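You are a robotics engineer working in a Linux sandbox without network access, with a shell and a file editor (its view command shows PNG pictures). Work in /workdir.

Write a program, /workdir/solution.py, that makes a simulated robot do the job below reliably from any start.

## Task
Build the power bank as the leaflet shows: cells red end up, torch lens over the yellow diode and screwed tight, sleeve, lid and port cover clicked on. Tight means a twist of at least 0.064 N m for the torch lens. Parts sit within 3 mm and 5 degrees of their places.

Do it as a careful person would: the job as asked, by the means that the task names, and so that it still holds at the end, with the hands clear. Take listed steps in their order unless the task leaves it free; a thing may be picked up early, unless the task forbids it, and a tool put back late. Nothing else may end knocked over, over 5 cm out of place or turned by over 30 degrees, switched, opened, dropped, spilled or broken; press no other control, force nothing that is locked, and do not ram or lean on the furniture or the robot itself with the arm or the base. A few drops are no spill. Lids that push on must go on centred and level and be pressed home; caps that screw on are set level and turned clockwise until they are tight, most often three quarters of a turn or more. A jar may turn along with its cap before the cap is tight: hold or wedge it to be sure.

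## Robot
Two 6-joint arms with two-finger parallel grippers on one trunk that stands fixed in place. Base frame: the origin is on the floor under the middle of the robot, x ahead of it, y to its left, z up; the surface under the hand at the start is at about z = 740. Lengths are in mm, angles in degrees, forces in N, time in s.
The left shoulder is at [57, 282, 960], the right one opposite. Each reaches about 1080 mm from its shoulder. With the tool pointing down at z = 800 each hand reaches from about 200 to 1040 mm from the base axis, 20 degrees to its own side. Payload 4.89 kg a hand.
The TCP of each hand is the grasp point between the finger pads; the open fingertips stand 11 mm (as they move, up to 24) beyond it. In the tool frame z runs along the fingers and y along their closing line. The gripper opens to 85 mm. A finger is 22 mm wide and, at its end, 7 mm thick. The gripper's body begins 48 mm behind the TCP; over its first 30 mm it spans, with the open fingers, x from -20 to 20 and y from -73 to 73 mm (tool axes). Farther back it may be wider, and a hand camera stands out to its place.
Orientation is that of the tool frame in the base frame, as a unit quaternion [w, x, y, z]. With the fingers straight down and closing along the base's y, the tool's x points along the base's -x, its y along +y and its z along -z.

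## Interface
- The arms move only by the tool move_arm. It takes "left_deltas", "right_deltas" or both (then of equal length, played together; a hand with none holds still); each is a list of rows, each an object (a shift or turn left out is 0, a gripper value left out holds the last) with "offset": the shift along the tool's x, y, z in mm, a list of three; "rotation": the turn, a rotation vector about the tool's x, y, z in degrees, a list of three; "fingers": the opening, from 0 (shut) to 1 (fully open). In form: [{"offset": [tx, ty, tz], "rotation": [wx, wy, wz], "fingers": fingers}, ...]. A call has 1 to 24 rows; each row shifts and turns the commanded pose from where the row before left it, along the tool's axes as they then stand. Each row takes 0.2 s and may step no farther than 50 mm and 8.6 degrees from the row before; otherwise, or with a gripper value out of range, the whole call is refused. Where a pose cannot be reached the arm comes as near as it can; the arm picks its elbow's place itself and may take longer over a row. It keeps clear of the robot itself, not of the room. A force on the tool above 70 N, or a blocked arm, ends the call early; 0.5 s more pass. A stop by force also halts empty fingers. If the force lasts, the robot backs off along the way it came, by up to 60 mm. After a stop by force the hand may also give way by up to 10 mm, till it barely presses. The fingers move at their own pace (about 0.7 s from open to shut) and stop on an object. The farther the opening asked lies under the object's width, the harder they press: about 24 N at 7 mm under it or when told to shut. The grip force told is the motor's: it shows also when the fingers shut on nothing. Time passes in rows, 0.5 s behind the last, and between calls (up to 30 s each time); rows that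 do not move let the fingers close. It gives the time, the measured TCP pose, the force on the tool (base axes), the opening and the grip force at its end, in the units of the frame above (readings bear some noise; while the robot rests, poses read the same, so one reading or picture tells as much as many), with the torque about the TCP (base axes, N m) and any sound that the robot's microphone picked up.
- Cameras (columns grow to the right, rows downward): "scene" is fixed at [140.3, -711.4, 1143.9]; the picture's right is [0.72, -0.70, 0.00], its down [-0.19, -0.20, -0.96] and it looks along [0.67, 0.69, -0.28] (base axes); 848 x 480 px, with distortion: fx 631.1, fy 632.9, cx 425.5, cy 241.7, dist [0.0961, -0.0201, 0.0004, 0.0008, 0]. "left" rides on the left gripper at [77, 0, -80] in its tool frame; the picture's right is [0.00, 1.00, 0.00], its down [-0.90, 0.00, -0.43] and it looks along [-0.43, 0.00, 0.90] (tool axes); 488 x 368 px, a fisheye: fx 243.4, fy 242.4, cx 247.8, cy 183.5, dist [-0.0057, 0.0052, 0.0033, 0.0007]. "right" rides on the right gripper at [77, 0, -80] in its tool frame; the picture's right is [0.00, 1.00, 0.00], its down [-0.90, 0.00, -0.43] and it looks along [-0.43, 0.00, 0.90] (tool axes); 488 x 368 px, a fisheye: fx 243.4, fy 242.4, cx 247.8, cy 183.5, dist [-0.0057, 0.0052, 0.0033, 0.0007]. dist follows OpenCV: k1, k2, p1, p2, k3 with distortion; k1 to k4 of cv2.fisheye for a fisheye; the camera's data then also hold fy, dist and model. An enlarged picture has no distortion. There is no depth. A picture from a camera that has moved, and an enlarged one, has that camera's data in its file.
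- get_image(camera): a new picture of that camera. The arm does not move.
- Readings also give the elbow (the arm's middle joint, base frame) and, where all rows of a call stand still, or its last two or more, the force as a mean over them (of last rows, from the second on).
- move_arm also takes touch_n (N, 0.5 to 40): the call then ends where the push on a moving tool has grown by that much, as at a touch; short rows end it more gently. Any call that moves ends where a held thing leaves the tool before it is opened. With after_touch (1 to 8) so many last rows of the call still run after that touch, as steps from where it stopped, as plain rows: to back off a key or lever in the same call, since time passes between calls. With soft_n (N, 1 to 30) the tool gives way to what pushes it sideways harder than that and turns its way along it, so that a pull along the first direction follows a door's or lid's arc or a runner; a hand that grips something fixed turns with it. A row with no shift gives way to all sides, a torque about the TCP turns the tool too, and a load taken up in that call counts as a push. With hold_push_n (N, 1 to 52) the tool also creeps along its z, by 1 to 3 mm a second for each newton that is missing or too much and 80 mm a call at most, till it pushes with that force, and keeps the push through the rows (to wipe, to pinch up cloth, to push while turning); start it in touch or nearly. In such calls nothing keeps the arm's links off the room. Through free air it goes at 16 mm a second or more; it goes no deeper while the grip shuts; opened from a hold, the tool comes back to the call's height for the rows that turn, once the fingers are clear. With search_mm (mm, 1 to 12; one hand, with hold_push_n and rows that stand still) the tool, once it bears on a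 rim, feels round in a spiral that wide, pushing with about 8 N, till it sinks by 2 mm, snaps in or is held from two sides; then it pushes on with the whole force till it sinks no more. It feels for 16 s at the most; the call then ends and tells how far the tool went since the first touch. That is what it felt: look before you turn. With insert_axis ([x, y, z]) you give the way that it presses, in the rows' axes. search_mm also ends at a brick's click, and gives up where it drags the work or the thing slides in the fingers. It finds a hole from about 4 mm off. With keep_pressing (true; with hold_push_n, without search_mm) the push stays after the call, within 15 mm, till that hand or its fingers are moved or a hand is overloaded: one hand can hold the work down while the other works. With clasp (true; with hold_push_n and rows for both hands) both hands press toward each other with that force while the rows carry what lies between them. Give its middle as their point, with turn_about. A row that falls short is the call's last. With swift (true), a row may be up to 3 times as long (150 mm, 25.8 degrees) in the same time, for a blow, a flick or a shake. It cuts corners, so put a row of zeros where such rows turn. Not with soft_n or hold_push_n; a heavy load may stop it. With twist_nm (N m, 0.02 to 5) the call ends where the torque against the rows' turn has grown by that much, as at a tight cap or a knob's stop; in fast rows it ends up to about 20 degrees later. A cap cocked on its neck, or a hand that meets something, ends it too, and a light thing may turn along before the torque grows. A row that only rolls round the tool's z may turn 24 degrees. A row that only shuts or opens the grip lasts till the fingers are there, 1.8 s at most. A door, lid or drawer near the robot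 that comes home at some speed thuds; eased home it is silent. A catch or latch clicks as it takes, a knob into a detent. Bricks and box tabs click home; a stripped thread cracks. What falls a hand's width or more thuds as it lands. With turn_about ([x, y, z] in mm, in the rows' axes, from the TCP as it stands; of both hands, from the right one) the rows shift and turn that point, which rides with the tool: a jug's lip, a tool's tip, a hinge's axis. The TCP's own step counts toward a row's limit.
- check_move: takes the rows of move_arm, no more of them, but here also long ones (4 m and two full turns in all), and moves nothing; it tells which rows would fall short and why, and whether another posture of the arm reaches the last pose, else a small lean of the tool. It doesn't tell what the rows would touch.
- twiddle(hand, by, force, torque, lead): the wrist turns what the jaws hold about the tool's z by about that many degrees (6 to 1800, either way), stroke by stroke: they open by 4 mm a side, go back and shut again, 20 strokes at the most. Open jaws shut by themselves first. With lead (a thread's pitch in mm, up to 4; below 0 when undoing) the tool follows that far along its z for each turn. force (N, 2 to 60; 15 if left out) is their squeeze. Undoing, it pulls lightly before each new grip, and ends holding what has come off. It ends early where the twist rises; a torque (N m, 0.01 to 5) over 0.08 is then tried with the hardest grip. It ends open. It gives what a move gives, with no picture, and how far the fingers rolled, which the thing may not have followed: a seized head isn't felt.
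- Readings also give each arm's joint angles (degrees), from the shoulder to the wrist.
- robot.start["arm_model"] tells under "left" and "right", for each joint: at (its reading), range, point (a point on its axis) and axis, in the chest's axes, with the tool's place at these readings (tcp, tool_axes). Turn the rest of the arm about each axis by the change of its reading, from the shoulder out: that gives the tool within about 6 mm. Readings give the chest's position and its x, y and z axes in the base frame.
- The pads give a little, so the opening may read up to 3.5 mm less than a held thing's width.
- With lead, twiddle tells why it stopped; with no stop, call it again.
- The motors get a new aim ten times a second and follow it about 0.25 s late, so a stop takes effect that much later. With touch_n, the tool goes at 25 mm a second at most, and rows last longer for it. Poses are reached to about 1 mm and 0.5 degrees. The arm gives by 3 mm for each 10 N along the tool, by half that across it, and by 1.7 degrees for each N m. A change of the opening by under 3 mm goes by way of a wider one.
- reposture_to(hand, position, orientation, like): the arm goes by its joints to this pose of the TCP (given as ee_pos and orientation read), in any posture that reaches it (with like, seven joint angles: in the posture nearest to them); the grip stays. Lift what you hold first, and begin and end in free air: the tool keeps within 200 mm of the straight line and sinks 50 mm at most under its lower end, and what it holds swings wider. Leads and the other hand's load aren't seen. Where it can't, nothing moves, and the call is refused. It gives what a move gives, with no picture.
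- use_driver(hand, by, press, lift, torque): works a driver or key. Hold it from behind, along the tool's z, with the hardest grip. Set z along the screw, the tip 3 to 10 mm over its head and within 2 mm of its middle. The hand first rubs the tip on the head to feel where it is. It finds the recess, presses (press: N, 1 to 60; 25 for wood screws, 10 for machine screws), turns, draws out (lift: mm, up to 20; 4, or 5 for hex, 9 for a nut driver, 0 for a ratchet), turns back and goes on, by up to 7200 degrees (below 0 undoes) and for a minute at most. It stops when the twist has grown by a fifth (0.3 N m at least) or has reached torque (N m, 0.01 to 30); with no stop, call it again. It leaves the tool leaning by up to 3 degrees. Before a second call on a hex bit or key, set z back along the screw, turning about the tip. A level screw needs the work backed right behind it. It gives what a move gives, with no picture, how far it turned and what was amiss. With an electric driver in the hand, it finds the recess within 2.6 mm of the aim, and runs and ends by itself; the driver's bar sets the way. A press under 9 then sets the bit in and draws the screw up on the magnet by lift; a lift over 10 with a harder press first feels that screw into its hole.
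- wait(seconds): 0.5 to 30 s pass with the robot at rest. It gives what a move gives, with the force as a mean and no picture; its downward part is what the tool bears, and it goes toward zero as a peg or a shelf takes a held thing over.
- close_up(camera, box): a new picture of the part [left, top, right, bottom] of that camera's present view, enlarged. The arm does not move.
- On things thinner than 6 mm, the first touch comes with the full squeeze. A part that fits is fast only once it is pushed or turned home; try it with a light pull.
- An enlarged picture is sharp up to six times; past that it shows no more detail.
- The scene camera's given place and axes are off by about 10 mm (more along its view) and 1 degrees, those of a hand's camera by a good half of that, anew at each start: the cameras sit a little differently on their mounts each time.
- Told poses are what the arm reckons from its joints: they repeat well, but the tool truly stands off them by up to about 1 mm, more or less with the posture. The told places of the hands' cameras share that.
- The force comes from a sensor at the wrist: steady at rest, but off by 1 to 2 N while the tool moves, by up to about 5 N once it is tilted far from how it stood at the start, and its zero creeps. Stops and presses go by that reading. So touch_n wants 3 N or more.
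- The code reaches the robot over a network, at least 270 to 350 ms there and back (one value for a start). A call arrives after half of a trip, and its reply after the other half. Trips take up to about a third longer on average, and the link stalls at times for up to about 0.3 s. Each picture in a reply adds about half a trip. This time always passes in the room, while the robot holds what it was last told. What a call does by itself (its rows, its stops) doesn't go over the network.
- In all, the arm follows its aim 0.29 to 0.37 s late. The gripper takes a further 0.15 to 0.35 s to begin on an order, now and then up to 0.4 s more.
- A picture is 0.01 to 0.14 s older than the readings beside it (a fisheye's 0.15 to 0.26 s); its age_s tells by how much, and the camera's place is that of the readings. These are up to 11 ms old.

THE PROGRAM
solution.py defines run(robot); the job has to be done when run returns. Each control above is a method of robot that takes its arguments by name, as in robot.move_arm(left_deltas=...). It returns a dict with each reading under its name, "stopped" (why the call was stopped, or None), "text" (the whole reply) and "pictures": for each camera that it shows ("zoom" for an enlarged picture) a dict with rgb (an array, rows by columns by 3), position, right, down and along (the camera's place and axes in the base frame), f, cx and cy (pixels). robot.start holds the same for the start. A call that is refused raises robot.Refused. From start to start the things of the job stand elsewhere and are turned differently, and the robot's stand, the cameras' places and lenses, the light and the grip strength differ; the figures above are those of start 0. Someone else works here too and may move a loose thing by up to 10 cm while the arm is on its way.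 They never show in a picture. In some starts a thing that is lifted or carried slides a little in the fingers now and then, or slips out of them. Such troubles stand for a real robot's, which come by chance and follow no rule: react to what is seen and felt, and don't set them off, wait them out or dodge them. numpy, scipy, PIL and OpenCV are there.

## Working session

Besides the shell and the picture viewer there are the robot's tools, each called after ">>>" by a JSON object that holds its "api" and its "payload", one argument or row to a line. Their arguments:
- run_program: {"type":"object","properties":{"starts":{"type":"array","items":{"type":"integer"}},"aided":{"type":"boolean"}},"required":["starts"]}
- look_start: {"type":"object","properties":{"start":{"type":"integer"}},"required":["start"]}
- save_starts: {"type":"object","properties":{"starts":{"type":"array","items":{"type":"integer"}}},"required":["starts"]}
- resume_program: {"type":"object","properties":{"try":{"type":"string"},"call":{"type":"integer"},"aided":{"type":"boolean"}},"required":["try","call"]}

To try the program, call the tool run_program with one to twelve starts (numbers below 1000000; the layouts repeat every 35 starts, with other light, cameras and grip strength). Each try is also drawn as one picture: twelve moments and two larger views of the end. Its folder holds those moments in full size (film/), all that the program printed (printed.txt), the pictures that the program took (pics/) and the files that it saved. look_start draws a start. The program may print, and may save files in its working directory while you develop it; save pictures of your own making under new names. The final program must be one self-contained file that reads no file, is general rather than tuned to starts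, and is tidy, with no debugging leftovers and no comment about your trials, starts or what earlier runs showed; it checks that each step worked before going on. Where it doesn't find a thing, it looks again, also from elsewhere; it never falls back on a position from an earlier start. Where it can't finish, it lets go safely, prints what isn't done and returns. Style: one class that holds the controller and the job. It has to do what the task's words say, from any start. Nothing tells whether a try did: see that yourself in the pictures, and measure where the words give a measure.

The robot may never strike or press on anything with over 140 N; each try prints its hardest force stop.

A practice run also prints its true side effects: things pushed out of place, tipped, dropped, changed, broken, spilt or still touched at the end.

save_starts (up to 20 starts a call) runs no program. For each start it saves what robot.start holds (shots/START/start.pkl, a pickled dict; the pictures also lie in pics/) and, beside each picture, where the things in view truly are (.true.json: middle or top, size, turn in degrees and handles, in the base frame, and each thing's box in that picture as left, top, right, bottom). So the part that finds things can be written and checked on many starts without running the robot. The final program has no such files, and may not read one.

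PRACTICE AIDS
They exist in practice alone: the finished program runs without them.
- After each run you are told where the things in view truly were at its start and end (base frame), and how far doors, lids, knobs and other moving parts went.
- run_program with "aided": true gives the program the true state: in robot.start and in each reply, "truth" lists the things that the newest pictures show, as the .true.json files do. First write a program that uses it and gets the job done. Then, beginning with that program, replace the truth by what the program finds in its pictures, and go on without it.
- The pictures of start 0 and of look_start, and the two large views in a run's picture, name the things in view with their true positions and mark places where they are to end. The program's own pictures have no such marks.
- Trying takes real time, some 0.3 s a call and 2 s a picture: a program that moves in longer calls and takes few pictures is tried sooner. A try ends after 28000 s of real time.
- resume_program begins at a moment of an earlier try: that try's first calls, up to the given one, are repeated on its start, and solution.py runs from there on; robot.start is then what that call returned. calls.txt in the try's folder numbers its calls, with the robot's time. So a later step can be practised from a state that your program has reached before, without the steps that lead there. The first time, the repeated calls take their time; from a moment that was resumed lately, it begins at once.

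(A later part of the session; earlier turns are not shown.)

```bash
cd /workdir; cat src/a_geometry.py src/b_parts.py
```

```text
"""Builds the power bank of the leaflet with two arms and their hand cameras.

Lengths are in mm, angles in degrees and forces in N. Poses are 4 x 4 matrices. A part's own
frame lies in the middle of its underside, with x along its long side and z up.
"""
import itertools
import re
from types import SimpleNamespace as Record

import cv2
import numpy as np
from scipy.optimize import least_squares
from scipy.spatial.transform import Rotation

inv = np.linalg.inv
norm = np.linalg.norm

UP = np.array([0.0, 0.0, 1.0])
FINGERS_DOWN = np.diag([-1.0, 1.0, -1.0, 1.0])


# Poses

def frame(position, axes):
    pose = np.eye(4)
    pose[:3, :3], pose[:3, 3] = axes, position
    return pose


def rigid(x=0.0, y=0.0, z=0.0, yaw=0.0, pitch=0.0):
    cy, sy = np.cos(np.radians(yaw)), np.sin(np.radians(yaw))
    cp, sp = np.cos(np.radians(pitch)), np.sin(np.radians(pitch))
    return np.array([[cy * cp, -sy, cy * sp, x], [sy * cp, cy, sy * sp, y],
                     [-sp, 0, cp, z], [0, 0, 0, 1]])


def nudge(change):
    """The pose of a shift and a rotation vector, given as six numbers."""
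    return frame(change[:3], cv2.Rodrigues(np.radians(change[3:6]))[0])


def shifted(pose, shift):
    return frame(pose[:3, 3] + shift, pose[:3, :3])


def carried(pose, points):
    return np.asarray(points) @ pose[:3, :3].T + pose[:3, 3]


def unit(vectors):
    return vectors / (norm(vectors, axis=-1, keepdims=True) + 1e-12)


def turn_between(first, second):
    """The rotation vector from one pose to another, in the first one's axes."""
    return Rotation.from_matrix(first[:3, :3].T @ second[:3, :3]).as_rotvec(degrees=True)


def heading(vector):
    return np.degrees(np.arctan2(vector[1], vector[0]))


def slant(first, second=UP):
    return np.degrees(np.arccos(np.clip(first @ second, -1, 1)))


def wrapped(angle):
    return (angle + 180) % 360 - 180


# Solids: rows of middle (3), axes (9), half sizes (3) and whether it is a cylinder (1)

NOTHING = np.empty((0, 16))


def block(xs, ys, zs, cylinder=False):
    spans = np.array([xs, ys, zs], float)
    return np.r_[spans.mean(1), np.eye(3).ravel(), abs(spans[:, 1] - spans[:, 0]) / 2, cylinder][None]


def slab(length, width, low, high, x=0.0, y=0.0, cylinder=False):
    return block((x - length / 2, x + length / 2), (y - width / 2, y + width / 2), (low, high), cylinder)


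def post(diameter, low, high, x=0.0, y=0.0):
    return slab(diameter, diameter, low, high, x, y, cylinder=True)


def walls(length, width, low, high, thickness):
    return np.vstack([slab(thickness, width, low, high, x=s * (length - thickness) / 2) for s in (-1, 1)]
                     + [slab(length, thickness, low, high, y=s * (width - thickness) / 2) for s in (-1, 1)])


def posed(pose, solids):
    axes = solids[:, 3:12].reshape(-1, 3) @ pose[:3, :3].T
    return np.c_[carried(pose, solids[:, :3]), axes.reshape(-1, 9), solids[:, 12:]]


def grown(solids, margin):
    return np.c_[solids[:, :12], np.maximum(solids[:, 12:15] + margin, 0.01), solids[:, 15]]


def extent(solids, directions):
    """How far each solid reaches from its middle along each of its directions."""
    spans = abs(directions @ solids[:, 3:12].reshape(-1, 3, 3).transpose(0, 2, 1)) * solids[:, None, 12:15]
    across = np.where(solids[:, 15:] > 0, np.hypot(spans[..., 0], spans[..., 1]), spans[..., 0] + spans[..., 1])
    return across + spans[..., 2]


def lowest(solids):
    return (solids[:, 2] - extent(solids, UP[None, None])[:, 0]).min()


def clearance(movers, obstacles, enough=30.0):
    """A lower bound of the distance between two sets of solids; below zero they overlap."""
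    sizes = [extent(solids, np.eye(3)[None]) for solids in (movers, obstacles)]
    rough = abs(movers[:, None, :3] - obstacles[None, :, :3]) - sizes[0][:, None] - sizes[1][None]
    i, j = np.nonzero(rough.max(2) < enough)
    if not len(i):
        return enough
    first, second = movers[i], obstacles[j]
    a, b = first[:, 3:12].reshape(-1, 3, 3), second[:, 3:12].reshape(-1, 3, 3)
    crossed = unit(np.cross(a[:, :, None], b[:, None]).reshape(-1, 9, 3))
    directions = np.concatenate([a, b, crossed], 1)
    apart = abs((directions * (first[:, None, :3] - second[:, None, :3])).sum(2))
    gaps = apart - extent(first, directions) - extent(second, directions)
    return min(enough, np.where(norm(directions, axis=2) > 0.5, gaps, -np.inf).max(1).min())


def hidden(points, eye, solids):
    """Which of the points the solids hide from the eye."""
    around, size = np.vstack([points, eye]), extent(solids, np.eye(3)[None])
    solids = solids[((solids[:, :3] + size > around.min(0)) & (solids[:, :3] - size < around.max(0))).all(1)]
    axes = solids[:, 3:12].reshape(-1, 3, 3)
    start = np.einsum("sij,sj->si", axes, eye - solids[:, :3]) / solids[:, 12:15]
    ray = ((points - eye) @ axes.reshape(-1, 3).T).reshape(len(points), len(solids), 3) / solids[:, 12:15] + 1e-12
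    low, high = (-np.sign(ray) - start) / ray, (np.sign(ray) - start) / ray
    enter, leave = np.maximum(low.max(2), 0), np.minimum(high.min(2), 0.995)
    nearest = -(ray[..., :2] * start[:, :2]).sum(2) / (ray[..., :2] ** 2).sum(2)
    off_axis = norm(start[:, :2] + np.clip(nearest, enter, leave)[..., None] * ray[..., :2], axis=2)
    return ((enter < leave) & ((solids[:, 15] == 0) | (off_axis < 1))).any(1)


# Edges: rows of point (3), tangent (3), the normal of a face that has to show (3) and of one that must not (3),
# the colour that is stronger inside (3), the radius of a curved silhouette, its weight, its play and the least
# purity of that colour (1 each)

BRIGHT = np.array([1, 1, 1]) / 3
RED = np.array([1.0, -1.0, 0.0])
GREEN = np.array([-1.0, 1.0, 0.0])
BLUE = np.array([-1.0, 0.0, 1.0])
WHITE = np.array([0.0, 0.0, 1.0])
WARM = np.array([1.0, 0.0, 0.0])
NEAR, FAR = 1, -1


def edges(points, tangents, colour, side=0, face=UP, back=0 * UP, radius=0.0, weight=1.0, play=0.3, purity=-1.0):
    """Edges on a face, or those of a level rim that show on its near or its far side."""
    tangents = np.broadcast_to(unit(np.asarray(tangents, float)), points.shape)
    outward, column = np.cross(tangents, UP), np.ones((len(points), 1))
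    face, back = {0: (face, back), NEAR: (outward, back), FAR: (face, outward)}[side]
    return np.c_[points, tangents, column * face, column * back, column * (*colour, radius, weight, play, purity)]


def moved(pose, rows):
    return np.c_[carried(pose, rows[:, :3]), (rows[:, 3:12].reshape(-1, 3) @ pose[:3, :3].T).reshape(-1, 9), rows[:, 12:]]


def line(start, end, colour, spacing=4.0, **style):
    way = np.subtract(end, start)
    count = max(2, round(norm(way) / spacing))
    return edges(start + (np.arange(count)[:, None] + 0.5) / count * way, way, colour, **style)


def ring(radius, z, colour, x=0.0, y=0.0, count=12, **style):
    angles = (np.arange(count) + 0.5) * 2 * np.pi / count
    cos, sin = np.cos(angles), np.sin(angles)
    return edges(np.c_[x + radius * cos, y + radius * sin, z + 0 * cos], np.c_[-sin, cos, 0 * cos], colour, **style)


def border(length, width, z, colour, corner=4.0, x=0.0, y=0.0, **style):
    a, b = length / 2, width / 2
    sides = [((corner - a, -b), (a - corner, -b)), ((a, corner - b), (a, b - corner)),
             ((a - corner, b), (corner - a, b)), ((-a, b - corner), (-a, corner - b))]
    return np.vstack([line((x + p[0], y + p[1], z), (x + q[0], y + q[1], z), colour, **style) for p, q in sides])


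def outline(length, width, low, high, colour, **style):
    return np.vstack([border(length, width, high, colour, side=FAR, **style),
                      border(length, width, low, colour, side=NEAR, **style)])


def box_silhouette(length, width, low, high, colour, rounding=0.0, skirt=None, **style):
    """The edges of a box against what is behind it, from whichever side it is seen; a skirt is a smaller rim below it."""
    rims = np.divide([rim for rim in (skirt, (length, width, low), (length, width, high)) if rim], (2, 2, 1))
    creases = []
    for yaw in range(0, 360, 90):
        outward, along = rigid(yaw=yaw)[:3, :2].T
        middles = rims * (outward + UP)
        faces = [-UP, *np.cross(along, np.diff(middles, axis=0)), UP]
        creases += [(middle, along * (rim - 3), pair, 0) for middle, rim, pair in zip(middles, rims, zip(faces, faces[1:]))]
        corner = (outward + along) * (rims[-1] - rounding) + (low + high) / 2 * UP
        creases.append((corner, max((high - low) / 2 - 3, 1) * UP, (outward, along), rounding))
    return np.vstack([line(middle - way, middle + way, colour, face=face, back=back, radius=radius, play=0.7, **style)
                      for middle, span, pair, radius in creases for face, back in itertools.permutations(pair)
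                      for way in [span * np.sign(np.cross(face, back) @ span)]])


def flanks(radius, low, high, colour, **style):
    """The two straight edges of a cylinder."""
    return np.vstack([line(a * UP, b * UP, colour, face=0 * UP, radius=radius, **style) for a, b in ((low, high), (high, low))])


def underneath(rows):
    return moved(rigid(pitch=180), rows)


def printed_frame(length, width, z, **style):
    return np.vstack([border(length + s, width + s, z, s * BRIGHT, play=1.0, weight=0.6, **style) for s in (-1, 1)])


BORES = [(21.4 * i, 10.7 * j) for j in (1, -1) for i in range(-2, 3)]
PEGS = (-32.1, 32.1)
NECK, PORTS = 38.0, -26.2


def plate_edges(colour):
    pads = np.vstack([ring(5.05, 2.2, -colour, x, y) for x, y in BORES])
    return [outline(107, 42.8, 0, 2, colour), pads[abs(pads[:, 3]) > 0.6]]


def jig_edges():
    blocks = outline(129.3, 64.75, 2.4, 6.6, RED, corner=1.5, spacing=2, radius=1)
    return [blocks[(abs(blocks[:, 0]) > 42) & (abs(blocks[:, 1]) > 14)]]


def cell_top(x=0.0, y=0.0, play=0.3):
    return np.vstack([ring(7.5, 65.5, RED, x, y, 20, play=play), ring(4.1, 66, -RED, x, y, play=play)])


def cell_side():
    green = dict(play=0.6, purity=0.05)
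    return np.vstack([ring(9.1, 59.7, RED, count=32, side=NEAR, play=0.6, purity=0.25),
                      flanks(9, 60, 63.5, RED, spacing=2, purity=0.25), flanks(9, 2, 58, GREEN, **green),
                      ring(8.8, 1.5, GREEN, count=24, side=NEAR, back=-UP, **green),
                      underneath(ring(8.8, -1.5, GREEN, count=24, side=FAR, **green))])


def lens_band():
    """The chrome band of a lens on its side, and the bore in the end that mirrors the ground."""
    silver, style = BLUE + BRIGHT / 3, dict(count=32, play=0.7, side=NEAR)
    return np.vstack([ring(12.1, 0, silver, **style), ring(12.1, 13.8, -silver, **style),
                      flanks(12.2, 1, 13, silver, play=0.7, weight=0.3),
                      underneath(ring(8, 0, BLUE - BRIGHT / 2, count=20, play=0.7, weight=2))])


def logo():
    """The two lines of white print, which tell the sleeve's top from its bottom."""
    lines = np.vstack([line((x * half, -26, z), (-x * half, -26, z), WHITE, 2.5, face=np.array([0, -1, 0]), play=0.6)
                       for half, z, x in ((26, 27.6, -1), (26, 35.1, 1), (24, 45.4, -1), (24, 56.2, 1))])
    return np.vstack([lines, moved(rigid(yaw=180), lines)])


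def kind(name, height, period, solids, *looks, **fallen):
    """A kind of part: the turn after which it is the same again, its solids and its edges.

    looks are ways in which it shows from above; the other sets of edges serve when it has fallen over.
    """
    solids = np.vstack(solids)
    tilts = {"upright": (0, 50), "all_round": (10, 180), "on_side": (50, 120), "upside_down": (150, 180)}
    models = [Record(edges=np.vstack(rows), solids=grown(solids, -1), height=height, relief=10, tilts=tilts[way])
              for way, rows in [("upright", look) for look in looks] + list(fallen.items())]
    return Record(name=name, height=height, period=period, solids=solids, looks=models[:len(looks)], models=models)


def deep_holder(free):
    """The deep holder of which only the free bores look dark."""
    filled = len(BORES) - len(free)
    bores = [ring(9.6, 30, -BRIGHT, x, y, 12 + filled) for x, y in free]
    webs = [slab(110, 2, 0, 30)] + [slab(2, 46, 0, 30, x + 10.7) for x, _ in BORES[:4]]
    return kind("deep holder", 30, 180, [walls(110, 46, 0, 30, 2)] + webs,
                bores + [border(110, 46, 30, -BRIGHT, side=FAR, weight=0 if filled else 0.5)],
                all_round=bores + [box_silhouette(110, 46, 0, 30, -BRIGHT)])


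CONTACT_HOLES = np.vstack([ring(5.2, 11.5, -WHITE, x, y, 8) for x, y in BORES])
KINDS = {kind.name: kind for kind in (
    kind("jig", 7, 180, [slab(130, 66, 0, 5), walls(116, 52, 0, 10, 2)], jig_edges()),
    kind("minus plate", 2, 180, [slab(107, 42.8, 0, 2)], plate_edges(BLUE)),
    deep_holder(BORES),
    kind("cell", 65, 0, [post(18, 0, 65)],
         [cell_top(), ring(9, 1.6, GREEN, count=24, side=NEAR, weight=0), flanks(9.2, 2, 54, GREEN, weight=0)],
         all_round=[cell_side(), ring(7.5, 65.3, RED, count=8, weight=0.5)]),
    kind("cell pack", 65, 180, [slab(104, 40, 0, 65)], [cell_top(x, y, 1.0) for x, y in BORES]),
    kind("shallow holder", 11.5, 180,
         [walls(110, 46, 0, 11.5, 2), slab(110, 46, 9.5, 11.5)] + [post(4, 11.5, 19.5, x) for x in PEGS],
         [CONTACT_HOLES, border(110, 46, 11.5, WHITE)],
         all_round=[CONTACT_HOLES, box_silhouette(110, 46, 0, 11.5, WHITE)]
         + [underneath(ring(9.5, 0, -WHITE, x, y)) for x, y in BORES]),
    kind("plus plate", 2, 180, [slab(107, 42.8, 0, 2)], plate_edges(RED)),
    kind("circuit board", 1.6, 360, [slab(98, 36, 0, 1.6), post(11.6, 1.6, 4.5, 42.4)],
         [outline(98.1, 36.2, 1, 1.7, GREEN, corner=2), ring(5.5, 5.4, WARM, 42.4, count=24, side=FAR),
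          ring(5.5, 1.6, WARM, 42.4, count=24, side=NEAR)]),
    kind("sleeve", 74, 180, [walls(116, 52, 0, 74, 2)],
         [outline(116.1, 51.7, 0.5, 74.1, RED, corner=6), border(111.2, 46.7, 74, -WARM, corner=5)],
         all_round=[box_silhouette(116, 52, 0.4, 73.6, RED, 6), logo()]),
    kind("lid", 14, 360, [slab(116, 52, 5, 14), slab(111, 47, 0, 5), post(14, 14, 20, NECK)],
         [border(115.9, 51.5, 13.5, -BRIGHT, corner=6, side=FAR), ring(6.9, 20.1, BRIGHT, NECK, count=20, side=FAR),
          printed_frame(27.9, 35, 14, x=-25.9)]
         + [printed_frame(12.3, 5.4, 14, x=-25.9, y=y, corner=1.5) for y in (-6.6, 6.6)],
         all_round=[box_silhouette(116, 51.6, 5.3, 13.5, -BRIGHT, 4, (110.5, 46.5, 0)), printed_frame(27.9, 35, 14, x=-25.9)]),
    kind("torch lens", 15, 0, [post(25, 0, 14)],
         [ring(9.5, 15.1, 3 * GREEN, count=24), ring(11.8, 14.9, BLUE + BRIGHT / 3, count=24, side=FAR)],
         [ring(11.95, 14.3, WHITE, count=24)],
         on_side=[lens_band()],
         upside_down=[underneath(ring(12.75, 0, WHITE, count=24, play=0.7)),
                      underneath(ring(8, 0, -BRIGHT, count=24, side=FAR, play=0.5))]),
    kind("port cover", 4, 180, [slab(34, 26, 0, 4), slab(24, 12, 4, 14)], [outline(33.6, 25.8, 1, 4.2, RED, spacing=2)],
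         all_round=[box_silhouette(33.8, 25.8, 0, 4, RED, 3, spacing=2), box_silhouette(24, 12, 4, 14, RED, spacing=2, weight=0.3)]),
)}
```

```bash
cd /workdir; cat src/c_vision.py src/d_robot.py
```

```text
# Matching edge models to pictures

def make_view(picture, mount, blockers):
    """A close-up with the camera's corrected pose and the solids that may block its sight."""
    left, _, right = np.linalg.svd(np.array([picture["right"], picture["down"], picture["along"]]).T)
    camera = frame(picture["position"], left @ right) @ mount
    image = cv2.GaussianBlur(picture["rgb"].astype(np.float32), (0, 0), 0.8)
    return Record(image=image, camera=camera, f=picture["f"], centre=(picture["cx"], picture["cy"]), blockers=blockers)


def pixels(view, points):
    seen = carried(inv(view.camera), points)
    return view.centre + view.f * seen[..., :2] / np.maximum(seen[..., 2:], 1.0)


def framed(view, points):
    spots = pixels(view, points)
    return ((spots > 3) & (spots < np.array(view.image.shape[1::-1]) - 4)).all(-1)


def colours_at(view, points, image=None):
    spots = pixels(view, points).astype(np.float32)
    if not spots.size:
        return np.zeros(points.shape)
    return cv2.remap(view.image if image is None else image, spots, None, cv2.INTER_LINEAR,
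                     borderMode=cv2.BORDER_REPLICATE)


def facing_edges(view, model, pose):
    """The model's edges as the camera would see them; normals lie across the line of sight."""
    points, tangents, faces, backs, colours, radii, weights, plays, purities = np.split(
        moved(pose, model.edges), [3, 6, 9, 12, 15, 16, 17, 18], axis=1)
    sight = view.camera[:3, 3] - points
    shows = ((faces * sight).sum(1) >= 0) & ((backs * sight).sum(1) <= 0)
    normals = unit(np.cross(tangents, sight))
    return Record(points=(points + radii * normals)[shows], tangents=tangents[shows], normals=normals[shows],
                  colours=colours[shows], weights=weights[shows, 0], plays=plays[shows, 0], purities=purities[shows, 0],
                  pixel=norm(sight[shows], axis=1) / view.f)


def find_edges(view, model, pose, reach, blockers):
    """How far from each edge of the model, along its normal, the picture shows that edge."""
    seen = facing_edges(view, model, pose)
    blockers = np.vstack([blockers, view.blockers, posed(pose, model.solids)])
    seen.visible = framed(view, seen.points) & ~hidden(seen.points + 0.5 * pose[:3, 2], view.camera[:3, 3], blockers)
    reach = np.maximum(reach, 2 * seen.pixel)[:, None]
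    offsets = np.linspace(-1, 1, 33) * reach
    track = seen.points[:, None] + offsets[..., None] * seen.normals[:, None]

    def contrast(direction, beside=0.0):
        step = (seen.pixel[:, None] * direction)[:, None]
        change = colours_at(view, track + beside - step) - colours_at(view, track + beside + step)
        return (change * seen.colours[:, None]).sum(2)

    along = (seen.pixel[:, None] * seen.tangents)[:, None]
    across = (contrast(seen.normals, along) + contrast(seen.normals, -along)) / 2
    peaks = (across[:, 1:-1] >= across[:, :-2]) & (across[:, 1:-1] > across[:, 2:])
    best = 1 + np.argmax(peaks * across[:, 1:-1] * np.exp(-np.linspace(-1, 1, 31) ** 2), 1)
    rows = np.arange(len(best))
    before, peak, after = (across[rows, best + k] for k in (-1, 0, 1))
    between = np.clip((before - after) / np.minimum(before - 2 * peak + after, -1e-6) / 2, -1, 1)
    seen.offsets = offsets[rows, best] + between * reach[:, 0] / 16
    inside = colours_at(view, (track[rows, best] - 2 * seen.pixel[:, None] * seen.normals)[:, None])[:, 0] + 1
    pure = (inside * seen.colours).sum(1) >= seen.purities * (inside * abs(seen.colours)).sum(1) - 0.01
    seen.found = (seen.visible & pure & peaks[rows, best - 1] & (peak > 3)
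                  & (abs(contrast(seen.tangents)[rows, best]) < 0.7 * peak))
    return seen


def robust_step(slopes, offsets, scale, spread, drift):
    """The change that best removes the offsets, given how far each unknown is expected to drift."""
    change = np.zeros(len(spread))
    noise = 0.15 * np.sqrt(max(len(offsets), 20) / 20)
    for _ in range(5):
        weights = 1 / (1 + ((offsets - slopes @ change) / scale) ** 2) / noise ** 2
        change = np.linalg.solve(slopes.T * weights @ slopes + np.diag(spread ** -2.0),
                                 slopes.T * weights @ offsets - drift / spread ** 2)
    return change


def edge_slopes(seen, pose):
    """How each found edge moves along its normal as everything shifts and turns about the pose."""
    normals, points = seen.normals[seen.found] @ pose[:3, :3], carried(inv(pose), seen.points[seen.found])
    return np.c_[normals, np.radians(np.cross(points, normals))]


def fit_model(views, model, pose, spread, others, mount_spread=None, reaches=(3, 2, 1.5, 1, 0.7, 0.7), least=0.4):
    """Refines a pose, and on request the camera's mount.

    The score is the share of the visible edges that agree; at least the given share of all edges counts as visible.
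    """
    spread = np.r_[spread, [1e-4] * 6 if mount_spread is None else mount_spread]
    drift, mount = np.zeros(12), np.eye(4)
    for reach in reaches:
        slopes, offsets, agreeing, visible, facing = [], [], 0, 0, 0
        for view in views:
            view = Record(**{**vars(view), "camera": view.camera @ mount})
            seen = find_edges(view, model, pose, reach, others)
            slopes.append(np.c_[edge_slopes(seen, pose), -edge_slopes(seen, view.camera)])
            offsets.append(seen.offsets[seen.found])
            agreeing += seen.weights @ (seen.found & (abs(seen.offsets) < seen.plays + 0.6 * seen.pixel))
            visible += seen.weights @ seen.visible
            facing += seen.weights.sum()
        change = robust_step(np.vstack(slopes), np.concatenate(offsets), reach / 3, spread, drift)
        pose, mount, drift = pose @ nudge(change[:6]), mount @ nudge(change[6:]), drift + change
    return Record(pose=pose, mount=mount, score=agreeing / max(visible, least * facing, 1), visible=visible / max(facing, 1))


def merit(fit):
    return fit.score * (2 + fit.visible)


def propose(view, model, guess, radius, yaws, count):
    """Poses within a radius of the guess, in its plane, at which the picture resembles the model."""
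    size = norm(model.edges[:, :2], axis=1).max() + 3
    step = (0.7 if size < 30 else 1.5) * (1.4 if radius > 100 else 1)
    plane = guess @ rigid(z=model.height)
    half, span = int(size / step) + 1, int(radius / step)
    ticks = np.arange(-half - span, half + span + 1) * step
    ground = carried(plane, np.dstack([*np.meshgrid(ticks, ticks), np.zeros((len(ticks),) * 2)]))
    blur = 0.4 * step * view.f / norm(view.camera[:3, 3] - plane[:3, 3])
    flat = colours_at(view, ground, cv2.GaussianBlur(view.image, (0, 0), blur))
    inside = framed(view, ground)[..., None]
    fields, scores, eye = {}, [], carried(inv(plane), view.camera[:3, 3])
    for yaw in yaws:
        seen = facing_edges(view, model, guess @ rigid(yaw=yaw))
        points, tangents = carried(inv(plane), seen.points), seen.tangents @ plane[:3, :3]
        level = (abs(points[:, 2]) < model.relief) & (seen.weights > 0)
        points = points + (eye - points) * (points[:, 2:] / (points[:, 2:] - eye[2]))
        cells = np.clip(np.round(points[:, :2] / step).astype(int) + half, 0, 2 * half)
        score = np.zeros((2 * span + 1,) * 2, np.float32)
        for colour in map(tuple, np.unique(seen.colours[level], axis=0)):
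            if colour not in fields:
                slope = np.dstack(np.gradient(flat @ colour)[::-1]) * inside
                slope /= np.hypot(norm(slope, axis=2, keepdims=True), 3)
                fields[colour] = cv2.GaussianBlur(slope.astype(np.float32), (0, 0), 0.7)
            mine = level & (seen.colours == colour).all(1)
            template = np.zeros((2 * half + 1, 2 * half + 1, 2), np.float32)
            np.add.at(template, (cells[mine, 1], cells[mine, 0]), np.c_[-tangents[mine, 1], tangents[mine, 0]])
            score += cv2.matchTemplate(fields[colour], template, cv2.TM_CCORR) / level.sum()
        scores.append(score)
    best = np.max(scores, 0)
    rows, columns = np.nonzero((best >= cv2.dilate(best, np.ones((9, 9)))) & (best > 0.2))
    return [guess @ rigid((columns[k] - span) * step, (rows[k] - span) * step,
                          yaw=yaws[np.argmax([score[rows[k], columns[k]] for score in scores])])
            for k in np.argsort(-best[rows, columns])[:count]]


def size_of(kind):
    return norm(kind.solids[:, 12:15].max(0))


def middle_of(kind, pose):
    return carried(pose, kind.height / 2 * UP)


def resting(kind, turn):
    """The pose over the ground of a part that is turned that way and touches it."""
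    x, y, _ = middle_of(kind, turn)
    return shifted(turn, (-x, -y, -lowest(posed(turn, kind.solids))))


def swung(kind, pose, turn):
    """The pose turned about the part's middle."""
    return pose @ rigid(z=kind.height / 2) @ nudge([0, 0, 0, *turn]) @ rigid(z=-kind.height / 2)


def fit_freely(views, kind, model, pose, others, reaches):
    spread = [15, 15, 15, 20, 20, 20 if kind.period else 0.001]
    fit = fit_model(views, model, pose, spread, others, reaches=reaches)
    fit.score *= model.tilts[0] - 15 < slant(fit.pose[:3, 2]) < model.tilts[1] + 15
    fit.model, fit.merit = model, merit(fit) * (0.9 if model.tilts[0] else 1)
    return fit


def glimpses(view, kind, grounds, radius, others):
    """How a part that may lie any way up on one of the grounds fits a picture."""
    turns = [(0, pitch, 0) for pitch in (0, 50, 90, 180)] + [(roll, 0, 0) for roll in (50, 90, 130) if kind.period]
    ways = [(model, turn) for model in kind.models for turn in turns if model.tilts[0] <= sum(turn) <= model.tilts[1]]
    leans = [(0, 0, 0)] + ([(0, 22, 0), (0, -22, 0), (22, 0, 0), (-22, 0, 0)] if size_of(kind) > 40 else [])
    core, fits = grown(kind.solids, -min(kind.height / 4, 4)), []
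    for (model, turn), ground in itertools.product(ways, grounds):
        rest = resting(kind, nudge([0, 0, 0, *turn]))
        flat, yaws, swings = model, np.arange(0, kind.period or 1, 5), leans
        if any(turn):
            flat = Record(edges=moved(rest, model.edges), height=1.5 * middle_of(kind, rest)[2], relief=100)
            yaws, swings = np.arange(0, 360, 6), leans + [(0, 0, 180)]
        proposed = [pose @ rest for pose in propose(view, flat, ground, radius, yaws, 30)]
        free = [pose for pose in proposed if clearance(posed(shifted(pose, 8 * UP), core), others) > -3]
        fits += [fit_freely([view], kind, model, swung(kind, pose, swing @ rest[:3, :3]), others, (7, 5, 3, 2, 1.5, 1))
                 for pose in free[:4 if size_of(kind) > 40 else 10] for swing in swings]
    return fits


def score_if_rocking(views, fit, others):
    """The score of a lying round part, which may have rolled a little from picture to picture."""
    singles = [fit_model([view], fit.model, fit.pose, [2, 2, 0.3, 1, 1, 0.001], others, reaches=(4, 3, 2, 1.5, 1, 1))
               for view in views]
    return max(fit.score, np.median([single.score for single in singles]) - 0.05)


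# The hand and the arm

WRIST_TO_TCP, WRIST_LINK, SIDE_OFFSET, FULL_STRETCH = 242.0, 100.0, 134.0, 817.0
PALM = slab(40, 146, -100, -48)
HAND_BODY = np.vstack([PALM, post(76, -150, -88), block((-54, -20), (-20, 20), (-115, -72)),
                       block((38, 101), (-15, 15), (-112, -74)), post(92, -295, -150)])


def finger_length(opening):
    """How far the fingertips stand beyond the TCP."""
    return np.interp(opening, [0, 18, 36, 46, 60, 85], [24.1, 24.4, 23.2, 21.7, 19.1, 11.1])


def finger_solids(opening, closing_to=85.0):
    tip, inner = finger_length(min(opening, closing_to)), min(opening, closing_to) / 2
    sections = ((11, 8, tip - 10, tip), (11, 13, tip - 37, tip - 10), (20, 30, -48, tip - 36))
    return np.vstack([block((-x, x), (side * inner, side * (opening / 2 + thickness)), (back, front))
                      for side in (-1, 1) for x, thickness, back, front in sections])


def hand_solids(opening, closing_to=85.0):
    return np.vstack([finger_solids(opening, closing_to), HAND_BODY])


def posture(arm, pose):
    """The stretch that is left, the turn of the last joint and the wrist's height over the shoulder."""
    wrist = pose[:3, 3] - WRIST_TO_TCP * pose[:3, 2] - arm.base
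    azimuth = np.arctan2(wrist[1], wrist[0]) + arm.side * np.arcsin(SIDE_OFFSET / np.hypot(wrist[0], wrist[1]))
    outward = np.array([np.cos(azimuth), np.sin(azimuth), 0])
    link = unit((pose[:3, 2] @ outward) * UP - pose[2, 2] * outward)
    joint = wrist - WRIST_LINK * link
    return Record(slack=FULL_STRETCH - np.hypot(joint @ outward, joint[2]), outward=outward,
                  roll=np.degrees(np.arctan2(-pose[:3, 1] @ link, -pose[:3, 0] @ link)), height=min(wrist[2], joint[2]))


def within_reach(arm, pose, slack=4.0):
    """The pose, drawn towards the shoulder as far as the arm needs."""
    for _ in range(5):
        joints = posture(arm, pose)
        if joints.slack > slack - 0.1:
            break
        pose = shifted(pose, (joints.slack - slack) * joints.outward)
    return pose


def between(arm, start, end):
    """Poses from start to end that keep the last joint within its range."""
    rolls = np.array([posture(arm, start).roll, posture(arm, end).roll])
    first, last = start @ rigid(yaw=rolls[0]), end @ rigid(yaw=rolls[1])
    shift, turn = end[:3, 3] - start[:3, 3], turn_between(first, last)
    count = 1 + int(max(norm(shift) / 40, (norm(turn) + abs(rolls[1] - rolls[0])) / 8))
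    return [shifted(first, t * shift) @ nudge(np.r_[0, 0, 0, t * turn]) @ rigid(yaw=-rolls @ (1 - t, t))
            for t in np.linspace(0, 1, count + 1)]


def column(arm, pose, rise):
    """Poses that lead from above down to a pose, without moving along the fingers' closing line."""
    way = unit(UP - pose[2, 1] * pose[:3, 1])
    return [within_reach(arm, shifted(pose, way * height), 2)
            for height in np.linspace(rise, 0, 2 + int(max(rise, 0) / 25))]


def rows_through(start, route, step):
    """The rows of move_arm for a route of poses and finger openings, and the pose after each row."""
    rows, reached = [], []
    for end in route:
        if np.isscalar(end):
            rows.append({"fingers": min(end / 85, 1.0)})
            reached.append(start)
            continue
        shift, turn = end[:3, 3] - start[:3, 3], turn_between(start, end)
        count = 1 + int(max(norm(shift) / (step + 0.01), norm(turn) / 8.4))
        for k in range(count):
            before, after = (shifted(start, shift * t) @ nudge(np.r_[0, 0, 0, turn * t])
                             for t in (k / count, (k + 1) / count))
            rows.append({"offset": (shift @ before[:3, :3] / count).tolist(), "rotation": (turn / count).tolist()})
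            reached.append(after)
        start = end
    return rows, reached
```

```bash
cd /workdir; cat src/e_job.py; sed -n 1,260p src/f_class.py
```

```text
# The job

def grip(width, top, tips, span=0.0, fitting=(-1, -1), base=rigid(), scrapes=False):
    """A way to take a part: between faces that far apart and that high, up to span beside their middle.

    tips are the heights of the fingertips, in order of preference. fitting is the hand's greatest tilt and
    shift for fitting the part; without it the grip only serves to move the part. The fingers come down
    the z of the base, a frame in the part's own, and close along its y. In a grip that scrapes,
    the corners of the tilted fingers feel for the ground and close along it.
    """
    return Record(width=width, top=top, tips=tips, span=span, fitting=fitting, base=base, scrapes=scrapes)


def thin_grips(width, top):
    return [grip(width, top, (-2.5,), 42, (24, 30)), grip(width, top, (-0.6,), 42, (24, 30), scrapes=True)]


GRIPS = {"minus plate": thin_grips(42.8, 2),
         "deep holder": [grip(46, 30, (14, 20), 45, (24, 30))],
         "cell": [grip(18, 65, (49,), fitting=(24, 0))],
         "shallow holder": [grip(46, 11.5, (3, 5.5, 7.5), 45, (24, 30))],
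         "plus plate": thin_grips(42.8, 2),
         "circuit board": thin_grips(36, 1.6),
         "sleeve": [grip(52, 74, (54,), 45, (16, 15))],
         "lid": [grip(52, 14, (6.5, 1), 45, (16, 15))],
         "torch lens": [grip(25, 14, (3,), fitting=(0, 0))],
         "port cover": [grip(12, 14, (4.2,), fitting=(16, 0)), grip(24, 14, (4.2,), base=rigid(yaw=90))]}


def step(name, on, z, lead, x=0.0, y=0.0, yaw=0.0, ledge=-np.inf, falls=False, clicks=0.0, pull=0.0, screws=False):
    """A part's place over the mat, centred on the part that it goes on.

    lead is how far it slides in, ledge how high over that place the fingertips have to stop,
    falls whether it drops the rest of the way, clicks the hardest push for its catch, and pull
    how far the hand pulls to try that catch.
    """
    return Record(name=name, on=KINDS[on] if isinstance(on, str) else on, offset=rigid(x, y, z, yaw),
                  lead=lead, ledge=ledge, falls=falls, clicks=clicks, pull=pull, screws=screws)


STEPS = [step("minus plate", "jig", 4, 0, ledge=7.5, falls=True),
         step("deep holder", "jig", 6, 4),
         *[step("cell", deep_holder(BORES[count:]), 6, 12, x, y, ledge=67, falls=True) for count, (x, y) in enumerate(BORES)],
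         step("shallow holder", "cell pack", 61.5, 9.5),
         step("plus plate", "shallow holder", 73, 6, ledge=0),
         step("circuit board", "plus plate", 75, 4, ledge=0),
         step("sleeve", "circuit board", 10, 68, clicks=20, pull=3.5),
         step("lid", "sleeve", 79.5, 5, clicks=24, pull=3.5),
         step("torch lens", "lid", 93.5, 7, NECK, screws=True),
         step("port cover", "lid", 93.5, 3, PORTS, yaw=90, clicks=11)]
LEVELS = {"jig": 0.0, "cell pack": 6.0, **{step.name: step.offset[2, 3] for step in STEPS}}
FEELING = [(0, 0), (1, 0), (-1, 0), (0, 1), (0, -1), (1.5, 1.5), (-1.5, 1.5), (-1.5, -1.5), (1.5, -1.5)]
THREAD_LENGTH, THREAD_PITCH = 2.8, 1.0

# The bench around the jig, with x away from the robot and z from the mat up

TABLE_HEIGHT, MAT = 740.0, Record(xs=(-158, 116), ys=(-364, 350), thickness=8.0)
FLOOR = np.vstack([block((-500, 600), (-900, 900), (-60, -MAT.thickness)), block(MAT.xs, MAT.ys, (-30, 0))])
RACK = np.vstack([walls(30, 212, 0, 20, 5)] + [slab(30, 22, 0, 20, y=y) for y in (-63, -21, 21, 63)]
                 + [slab(30, 12, 0, 20, y=y) for y in (-100, 100)])
STANDS = np.vstack([posed(rigid(x, 216), RACK) for x in (-120, -60)]
                   + [slab(length, 6, 0, 8, x, y + side * apart) for side in (-1, 1)
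                      for length, x, y, apart in ((34, -105, -155, 40), (34, -23, -295, 45), (30, 60, -155, 42))])
LEAFLET = posed(rigid(156, 33, -MAT.thickness, pitch=-50.5), block((0, 345), (-212, 212), (-6, 0)))
FURNITURE = np.vstack([LEAFLET, block((165, 375), (-179, 245), (-8, 0)), block((115, 119), (-358, -282), (0, 57)),
                       block((-220, 30), (-700, -389), (-8, 44)), block((-195, 5), (-680, -415), (0, 140)),
                       block((25, 310), (-700, -398), (-8, 15)),
                       block((-120, 180), (366, 600), (-8, 44)), block((-95, 155), (395, 580), (0, 110))])
OVER_THE_JIG = slab(112, 48, 0, 200)
PUT_DOWN_SPOTS = [(x, y) for x in (-235, -300) for y in (0, 130, -130, 260, -260)]

# Where the cameras look, and by how much the hand is turned for it

SURVEYS = [[(x, y, 0) for y in (-290, -100, 90, 280) for x in (-185, 25)],
           [(x, y, 50) for y in (-320, -170, 0, 170, 300) for x in (-90, 140)]]
SEARCH = [(x, y, turn) for turn in (0, 60, -60) for y in (200, 380, 0, -200, -380) for x in (-90, 100, -300)]
FAR_SEARCH = [(-280, y, turn) for turn in (0, 60) for y in (580, -580)]

CRUISE_HEIGHT = 82.0
STEEPEST_TILT = 55.0
GOOD_SCORE, FAIR_SCORE, FAINT_SCORE = 0.75, 0.68, 0.5
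LENS_TORQUE = 0.09
ATTEMPTS = 20

UPRIGHT, UPSIDE_DOWN = [rigid()], [rigid(pitch=180)]
ON_END = [rigid(pitch=pitch) for pitch in (90, -90)]
ON_SIDE = [nudge([0, 0, 0, roll, 0, 0]) for roll in (90, -90)]
LEANING = [rigid(pitch=45) @ rigid(yaw=yaw) for yaw in (0, 90, 180, 270)]
ON_RIDGE = [nudge([0, 0, 0, roll, 0, 0]) for roll in (126, -126)]


def same_poses(kind, pose):
    """All poses in which a part would look the same."""
    return [pose @ rigid(yaw=yaw) for yaw in range(0, 360, kind.period or 15)]


def nearest(poses, wanted):
    return max(poses, key=lambda pose: np.trace(pose[:3, :3].T @ wanted[:3, :3]))


def sits(kind, pose, place, above=2.7):
    """Whether a part is in its place, its underside at most that much too high or too low."""
    error = inv(place) @ nearest(same_poses(kind, pose), place)
    half = kind.solids[:, 12:14].max(0)
    corners = np.array([(x * half[0], y * half[1], 0) for x in (-1, 1) for y in (-1, 1)])
    turn = norm(turn_between(np.eye(4), error)) if kind.period else slant(error[:3, 2])
    return norm(middle_of(kind, error)[:2]) < 2.7 and abs(carried(error, corners)[:, 2]).max() < above and turn < 4


def downward(tools):
    return tools[tools[:, 2, 2] < -np.cos(np.radians(STEEPEST_TILT))]


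def placing_tools(places, hold):
    """Poses of the tool that bring a held part to one of the places with the fingers on either side of it."""
    tools = downward(places @ inv(hold))
    return tools[abs(tools[:, 2, 1]) < 0.2]


def fallen_grips(kind, turn):
    """Ways to take a part that lies turned that way."""
    length, width, top = abs(turn[:3, :3]) @ (*2 * kind.solids[:, 12:14].max(0), kind.height)
    base, tip = rigid(z=kind.height / 2) @ inv(turn) @ rigid(z=-top / 2), max(top / 2 - 7, top - 30)
    return [grip(across, top, (tip, tip + 2.5), max(along / 2 - 12, 6), base=base @ rigid(yaw=yaw))
            for yaw, along, across in ((0, length, width), (90, width, length)) if across < 76]


def grips_from_above(part):
    """The grips that suit a part as it lies. A thin part with one long edge propped up is taken with level fingers."""
    kind, up = part.kind, part.pose[2, :3]
    grips = GRIPS[kind.name] + [grip for turn in ON_END + ON_SIDE + UPSIDE_DOWN for grip in fallen_grips(kind, turn)]
    if kind.height < 3 and 0.08 < abs(up[1]) < 0.5 and abs(up[0]) < 0.1:
        ground = rigid(*part.pose[:2, 3], lowest(posed(part.pose, kind.solids)), heading(part.pose[:3, 0]))
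        grips.append(grip(grips[0].width, grips[0].top, (-0.6,), 42, base=inv(part.pose) @ ground, scrapes=True))
    return [grip for grip in grips if slant(grip.base[:3, 2], up) < 60]


def grasps(part, fitting):
    """Poses of the tool in a part's frame for fitting it or for only moving it, the handiest first.

    A hand that leans reaches farther; the part then settles square between the fingers.
    """
    kind, found = part.kind, []
    for grip in grips_from_above(part):
        steepest, farthest = grip.fitting if fitting else (48, grip.span)
        shifts = np.linspace(-grip.span, grip.span, 7) if grip.span else [0]
        yaws = (0, 180) if kind.period == 360 or slant(grip.base[:3, 2]) > 1 else (0,)
        for tilt, lean, shift, (rank, tip), spare, yaw in itertools.product(
                range(-48, 49, 8), (0,) if fitting else (0, -7, 7), shifts, enumerate(grip.tips), (16, 8), yaws):
            sag = (grip.width + spare + 16) / 2 * np.sin(np.radians(abs(lean)))
            if (abs(tilt) > steepest or abs(shift) > farthest or grip.scrapes and abs(tilt) < 16
                    or lean and (not kind.period or tip + 1.7 * sag > grip.top - 3)):
                continue
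            middle = grip.base @ rigid(z=tip + sag + 11 * np.sin(np.radians(abs(tilt))), yaw=yaw) @ rigid(shift) @ FINGERS_DOWN
            hand = rigid(pitch=tilt) @ rigid(z=-finger_length(grip.width))
            cost = abs(tilt) / 2.5 + 1.5 * abs(lean) + abs(shift) / 4 + (shift / 15) ** 2 + 3 * rank + (16 - spare) / 2
            tool = shifted(middle @ nudge([0, 0, 0, lean, 0, 0]) @ hand, 3 * grip.scrapes * UP)
            hold = inv(middle @ hand) @ (grip.base if grip.scrapes else rigid())
            found.append(Record(tool=tool, hold=hold, cost=cost + 12 * grip.scrapes, scrapes=grip.scrapes,
                                width=grip.width, opening=min(grip.width + spare, 85)))
    return sorted(found, key=lambda grasp: grasp.cost)
class PowerBankBuilder:
    """Moves the arms, keeps track of the parts and builds the power bank.

    InterruptedError ends one attempt at a step; RuntimeError ends the job.
    """

    def __init__(self, robot):
        self.robot, self.reading = robot, robot.start
        self.arms = [self.make_arm(name, side) for name, side in (("right", -1), ("left", 1))]
        self.bench = rigid(z=TABLE_HEIGHT + MAT.thickness)
        self.fixtures = NOTHING
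        self.parts, self.failed_grips = [], []
        self.sounds, self.sounds_settled, self.seats = [], 0, {}
        self.jig = self.stack = self.stack_view = self.last_seen = None
        self.steps_done = self.pushes = 0

    def make_arm(self, name, side):
        picture = self.reading["pictures"][name]
        arm = Record(name=name, side=side, mount=np.eye(4), load=None, tare=np.zeros(3), lens=picture,
                     base=np.add(self.reading["chest position"], self.reading["arm_model"][name]["point"][0]))
        arm.aim = self.tool_pose(arm)
        arm.camera = inv(arm.aim) @ frame(picture["position"], np.array([picture[k] for k in ("right", "down", "along")]).T)
        arm.home = rigid(*(arm.base + (400, -20 * side, 60))) @ FINGERS_DOWN
        return arm

    # Readings and motion

    def call(self, control, **arguments):
        try:
            self.reading = getattr(self.robot, control)(**arguments)
        except self.robot.Refused as refusal:
            raise InterruptedError(f"{control} was refused ({refusal})") from refusal
        self.listen(self.reading)

    def listen(self, reply):
        """Notes the sounds of catches: a snap as one takes, a pop as one lets go."""
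        self.sounds += re.findall("snap|pop", str(reply.get("heard", "")))

    def latched(self, since):
        return self.sounds[since:][-1:] == ["snap"]

    def tool_pose(self, arm):
        w, x, y, z = self.reading[f"{arm.name}_orientation"]
        return frame(self.reading[f"{arm.name}_ee_pos"], Rotation.from_quat([x, y, z, w]).as_matrix())

    def opening(self, arm):
        return self.reading[f"{arm.name}_grip_width"]

    def force(self, arm):
        return self.reading[f"{arm.name}_wrist_force"] - arm.tare

    def twist(self, arm):
        return self.reading[f"{arm.name}_ft_torque"][2]

    def move(self, arm, route, step=45.0, rest=1, **options):
        """Follows a route and rests at its end; tells whether nothing stopped the hand."""
        rows, reached = rows_through(arm.aim, route, step)
        rows += [{"offset": [0, 0, 0]}] * rest
        track = np.array([arm.aim, *reached])
        for first in range(0, len(rows), 24):
            self.call("move_arm", **{f"{arm.name}_deltas": rows[first:first + 24]}, **options)
            stopped = self.reading["stopped"] or any("out of reach" in key for key in self.reading)
            if stopped:
                break
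        actual = self.tool_pose(arm)
        if not stopped:
            arm.aim = track[-1]
            if options or rest < 3 and abs(self.force(arm)[2]) < 3:
                error = np.r_[0.3 * (inv(arm.aim) @ actual)[:3, 3], 0.2 * turn_between(arm.aim, actual)]
                arm.aim = arm.aim @ nudge(error)
        elif "as was asked" in self.reading["text"]:
            row = np.argmin(norm((track[1:, :3, 3] + track[:-1, :3, 3]) / 2 - actual[:3, 3], axis=1))
            way = unit(track[row + 1, :3, 3] - track[row, :3, 3])
            arm.aim = shifted(track[row + 1], way * (way @ (actual[:3, 3] - track[row + 1, :3, 3])))
        else:
            arm.aim = actual
        self.check_load(arm)
        return not stopped

    def grip(self, arm, opening):
        self.call("move_arm", **{f"{arm.name}_deltas": [{"fingers": min(opening / 85, 1.0)}]})

    def zero_force(self, arm, route=()):
        """Comes to rest in free air and counts forces from there."""
        self.move(arm, route, step=15, rest=3)
        arm.tare = arm.tare + self.force(arm)

    def check_load(self, arm):
        part = arm.load
        if part and self.opening(arm) < part.width - 3:
            part.pose, arm.load = shifted(part.pose, (self.tool_pose(arm)[:3, 3] - part.pose[:3, 3]) / 2), None
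            self.lose(part, "left the fingers")

    def things(self, without=None):
        """The solids of what stands on the bench."""
        held = [arm.load for arm in self.arms] + [without]
        return np.vstack([self.fixtures] + [posed(part.pose, part.kind.solids) for part in self.parts
                                            if not any(part is other for other in held)])

    def obstacles(self, without=None):
        return np.vstack([posed(self.bench, FLOOR), self.things(without)])

    def moving_solids(self, arm, opening=None):
        openings = [self.opening(arm), opening or self.opening(arm)]
        hand = hand_solids(max(openings), min(openings))
        return np.vstack([hand, posed(arm.load.hold, arm.load.kind.solids)]) if arm.load else hand

    def aloft(self, arm, pose, moving):
        """The pose, raised until the moving solids are at cruising height and clear of everything."""
        obstacles = self.obstacles()
        pose = shifted(pose, UP * max(0, self.bench[2, 3] + CRUISE_HEIGHT - lowest(posed(pose, moving))))
        for _ in range(80):
            if clearance(posed(within_reach(arm, pose), moving), obstacles) > 12:
                break
            pose = shifted(pose, 4 * UP)
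        return within_reach(arm, pose)

    def travel(self, arm, pose, opening=None):
        """Rises, sets the fingers and goes over everything to a pose, or to the nearest free one above it."""
        for other in self.arms:
            if other is not arm and pose is not arm.home and norm(other.aim[:3, 3] - other.home[:3, 3]) > 30:
                self.travel(other, other.home)
        moving = self.moving_solids(arm, opening)
        way_up = column(arm, arm.aim, self.aloft(arm, arm.aim, moving)[2, 3] - arm.aim[2, 3])[-2::-1]
        fingers = [opening] if opening and abs(opening - self.opening(arm)) > 2 else []
        crossing = [self.aloft(arm, passed, moving) for passed in between(arm, way_up[-1], self.aloft(arm, pose, moving))]
        order = np.arange(len(crossing))
        heights = np.array([passed[2, 3] for passed in crossing])
        rises = (heights - 15 * np.maximum(abs(order[:, None] - order) - 1, 0)).max(1) - heights
        ramps = [within_reach(arm, shifted(passed, rise * UP)) for passed, rise in zip(crossing, rises)]
        if not self.move(arm, way_up + fingers + ramps + crossing[-1:]):
            raise InterruptedError(f"the {arm.name} arm was stopped on its way")

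    def lower(self, arm, pose, step=5.0, touch=5.0, near=2.0):
        """Feels its way down to a pose; tells whether it came that near before it bore on something."""
        for _ in range(8):
            if self.move(arm, column(arm, pose, max(arm.aim[2, 3] - pose[2, 3], 0)), step, rest=0, touch_n=touch):
                return True
            touched = self.tool_pose(arm)[2, 3]
            if touched < pose[2, 3] + near:
                return True
            self.move(arm, [shifted(arm.aim, -2.5 * UP)], rest=2)
            if touched - self.tool_pose(arm)[2, 3] < 1.2:
                break
        self.ease(arm, 2)
        return False

    def ease(self, arm, pull=0.0):
        """Takes the push off the tool, or pulls it up by some millimetres."""
        self.move(arm, [shifted(arm.aim, UP * (self.tool_pose(arm)[2, 3] - arm.aim[2, 3] + pull))], step=2, rest=3)

    # Looking

    def look(self, arm, point, radius):
        """A close-up of the room within a radius of a point."""
        tool, lens = self.tool_pose(arm), arm.lens
        ray = carried(inv(tool @ arm.camera), point)
        middle = (lens["cx"], lens["cy"]) + lens["f"] * np.arccos(unit(ray)[2]) * unit(ray[:2])
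        size, half = np.array(lens["rgb"].shape[1::-1]), max(lens["f"] * np.arctan(radius / norm(ray)), 32)
        middle = np.clip(middle, half / 2, size - half / 2)
        box = np.r_[np.maximum(middle - half, 0), np.minimum(middle + half, size)]
        reply = self.robot.close_up(camera=arm.name, box=[int(edge) for edge in box])
        self.listen(reply)
        view = make_view(reply["pictures"]["zoom"], arm.mount, posed(tool, np.vstack([finger_solids(self.opening(arm)), PALM])))
        view.arm, view.tool = arm, tool
        return view

    def visit(self, arm, point, distance, radius, turn=0.0, tilt=-5.0, ahead=20.0):
        """Brings the camera to that distance from a point, which it sees that far ahead of the tool's axis."""
        axes = rigid(yaw=heading(point - arm.base) + turn) @ FINGERS_DOWN @ rigid(pitch=tilt)
        sight = distance * rigid(pitch=-ahead)[:3, 2]
        self.travel(arm, shifted(axes, point - carried(axes, arm.camera[:3, 3] + sight)), 85)
        return self.look(arm, point, radius)

    def nearest_arm(self, point):
        return min(self.arms, key=lambda arm: norm(point - arm.base))

    def ground(self, point):
        x, y, _ = carried(inv(self.bench), point)
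        on_mat = MAT.xs[0] < x < MAT.xs[1] and MAT.ys[0] < y < MAT.ys[1]
        return self.bench[2, 3] - (0 if on_mat else MAT.thickness)

    def settle(self, view, kind, model, pose, others):
        """Fits a loose part; one that is about level on the table, the mat or its strips is put there exactly."""
        small = not kind.period or size_of(kind) < 30
        lean, spin = 0.1 if small else 5, 1 if kind.period else 0.001
        pose = fit_model([view], model, pose, [10, 10, 1, 0.1, 0.1, 10 * spin], others, reaches=(5, 4)).pose
        fit = fit_model([view], model, pose, [10, 10, 2 if small else 6, lean, lean, 10 * spin], others)
        top, ground = carried(fit.pose, kind.height * UP), self.ground(fit.pose[:3, 3])
        level = min([ground, ground + 8] if kind.height < 3 else [ground], key=lambda z: abs(z - fit.pose[2, 3]))
        if abs(level - fit.pose[2, 3]) > (12 if small else 5) or slant(fit.pose[:3, 2]) > 7:
            return fit
        sight = view.camera[:3, 3] - top
        x, y, _ = top + sight * (level + kind.height - top[2]) / sight[2]
        resting = fit_model([view], model, rigid(x, y, level, heading(fit.pose[:3, 0])),
                            [3, 3, 0.1 if small else 0.5, 0.05, 0.05, 3 * spin], others, reaches=(1.5, 1, 0.7))
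        return resting if resting.score > fit.score - (0.2 if small else 0.1) else fit

    def detect(self, view, kind, guess, radius, others, count=3):
        """Loose parts of a kind that a picture shows near the guess, the surest first."""
        fits = [self.settle(view, kind, model, pose, others) for model in kind.looks
                for pose in propose(view, model, guess, radius, np.arange(0, kind.period or 1, 4), count)]
        return sorted((fit for fit in fits if fit.score > GOOD_SCORE), key=merit, reverse=True)

    def measure(self, view, kind, guess, spread, others, radius=6, least=0.4, needed=GOOD_SCORE):
        """The pose of a part that is known to be near the guess, or None if the picture does not show it there."""
        spread = np.multiply(spread, [1, 1, 1, 1, 1, 1 if kind.period else 0.001])
        fits = [fit_model([view], model, pose, spread, others, least=least) for model in kind.looks
                for pose in [guess, *propose(view, model, guess, radius, (-4, 0, 4) if kind.period else (0,), 1)]]
        near = [fit for fit in fits if (abs((inv(guess) @ fit.pose)[:2, 3]) < 5 * spread[:2]).all()]
        best = max(near, key=merit, default=None)
        return best.pose if best and best.score > needed else None

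    def find_jig(self):
        arm, kind = self.arms[0], KINDS["jig"]
        for x, y in itertools.product((880, 760, 1000), (-40, 130, -210)):
            guess = rigid(x, y, self.bench[2, 3])
            view = self.visit(arm, guess[:3, 3], 380, 200)
            for fit in self.detect(view, kind, guess, 160, NOTHING):
                self.jig = Record(kind=kind, pose=fit.pose, fitted=True)
                self.parts.append(self.jig)
                return
        raise RuntimeError("the jig was not found")

    def calibrate(self, arm):
        """Finds how the camera really sits on the hand from several views of the jig."""
        jig, model = self.jig, self.jig.kind.looks[0]
        sides = ((0, 0, 25), (45, 15, 38), (80, -12, 15), (20, -25, 5), (-45, 15, 38), (-80, -12, 15), (-20, -25, 5))
        views = [self.visit(arm, jig.pose[:3, 3], 210, 90, *side) for side in sides]
        sightings = []
        for view in views:
            sight = unit(jig.pose[:3, 3] - view.camera[:3, 3])
            for depth in (0, 8, -8):
                pose = self.measure(view, jig.kind, shifted(jig.pose, depth * sight), [10, 10, 10, 2, 2, 3], NOTHING, 30)
                if pose is not None:
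                    sightings.append((view, pose))
                    break
        if len(sightings) < 4:
            raise RuntimeError(f"the {arm.name} camera does not see the jig")
        corners = np.array([(x, y, 0) for x in (-65, 65) for y in (-33, 33)])
        start = rigid(*jig.pose[:2, 3], self.bench[2, 3], heading(jig.pose[:3, 0]))

        def mismatch(change):
            true = carried(start @ nudge(change[:6]), corners)
            gaps = [carried(view.camera @ nudge(change[6:]) @ inv(view.camera) @ pose, corners) - true for view, pose in sightings]
            return np.r_[np.ravel(gaps), change / (20, 20, 0.3, 0.01, 0.01, 5, 8, 8, 8, 1, 1, 1)]

        change = least_squares(mismatch, np.zeros(12)).x
        for view in views:
            view.camera = view.camera @ nudge(change[6:])
        fit = fit_model(views, model, start @ nudge(change[:6]), [5, 5, 0.3, 0.05, 0.05, 2], NOTHING,
                        [5, 5, 5, 1, 1, 1], reaches=(3, 2, 1.5, 1, 1, 0.7, 0.7, 0.7))
        if fit.score < GOOD_SCORE:
            raise RuntimeError(f"the {arm.name} camera could not be calibrated")
        arm.mount = arm.mount @ nudge(change[6:]) @ fit.mount
        self.bench = rigid(*fit.pose[:2, 3], self.bench[2, 3], heading(fit.pose[:3, 0]) % 180 - 90)
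        self.stack = jig.pose = self.bench @ rigid(yaw=-90)
        self.fixtures = posed(self.bench, np.vstack([STANDS, FURNITURE]))

    # Finding the parts
```

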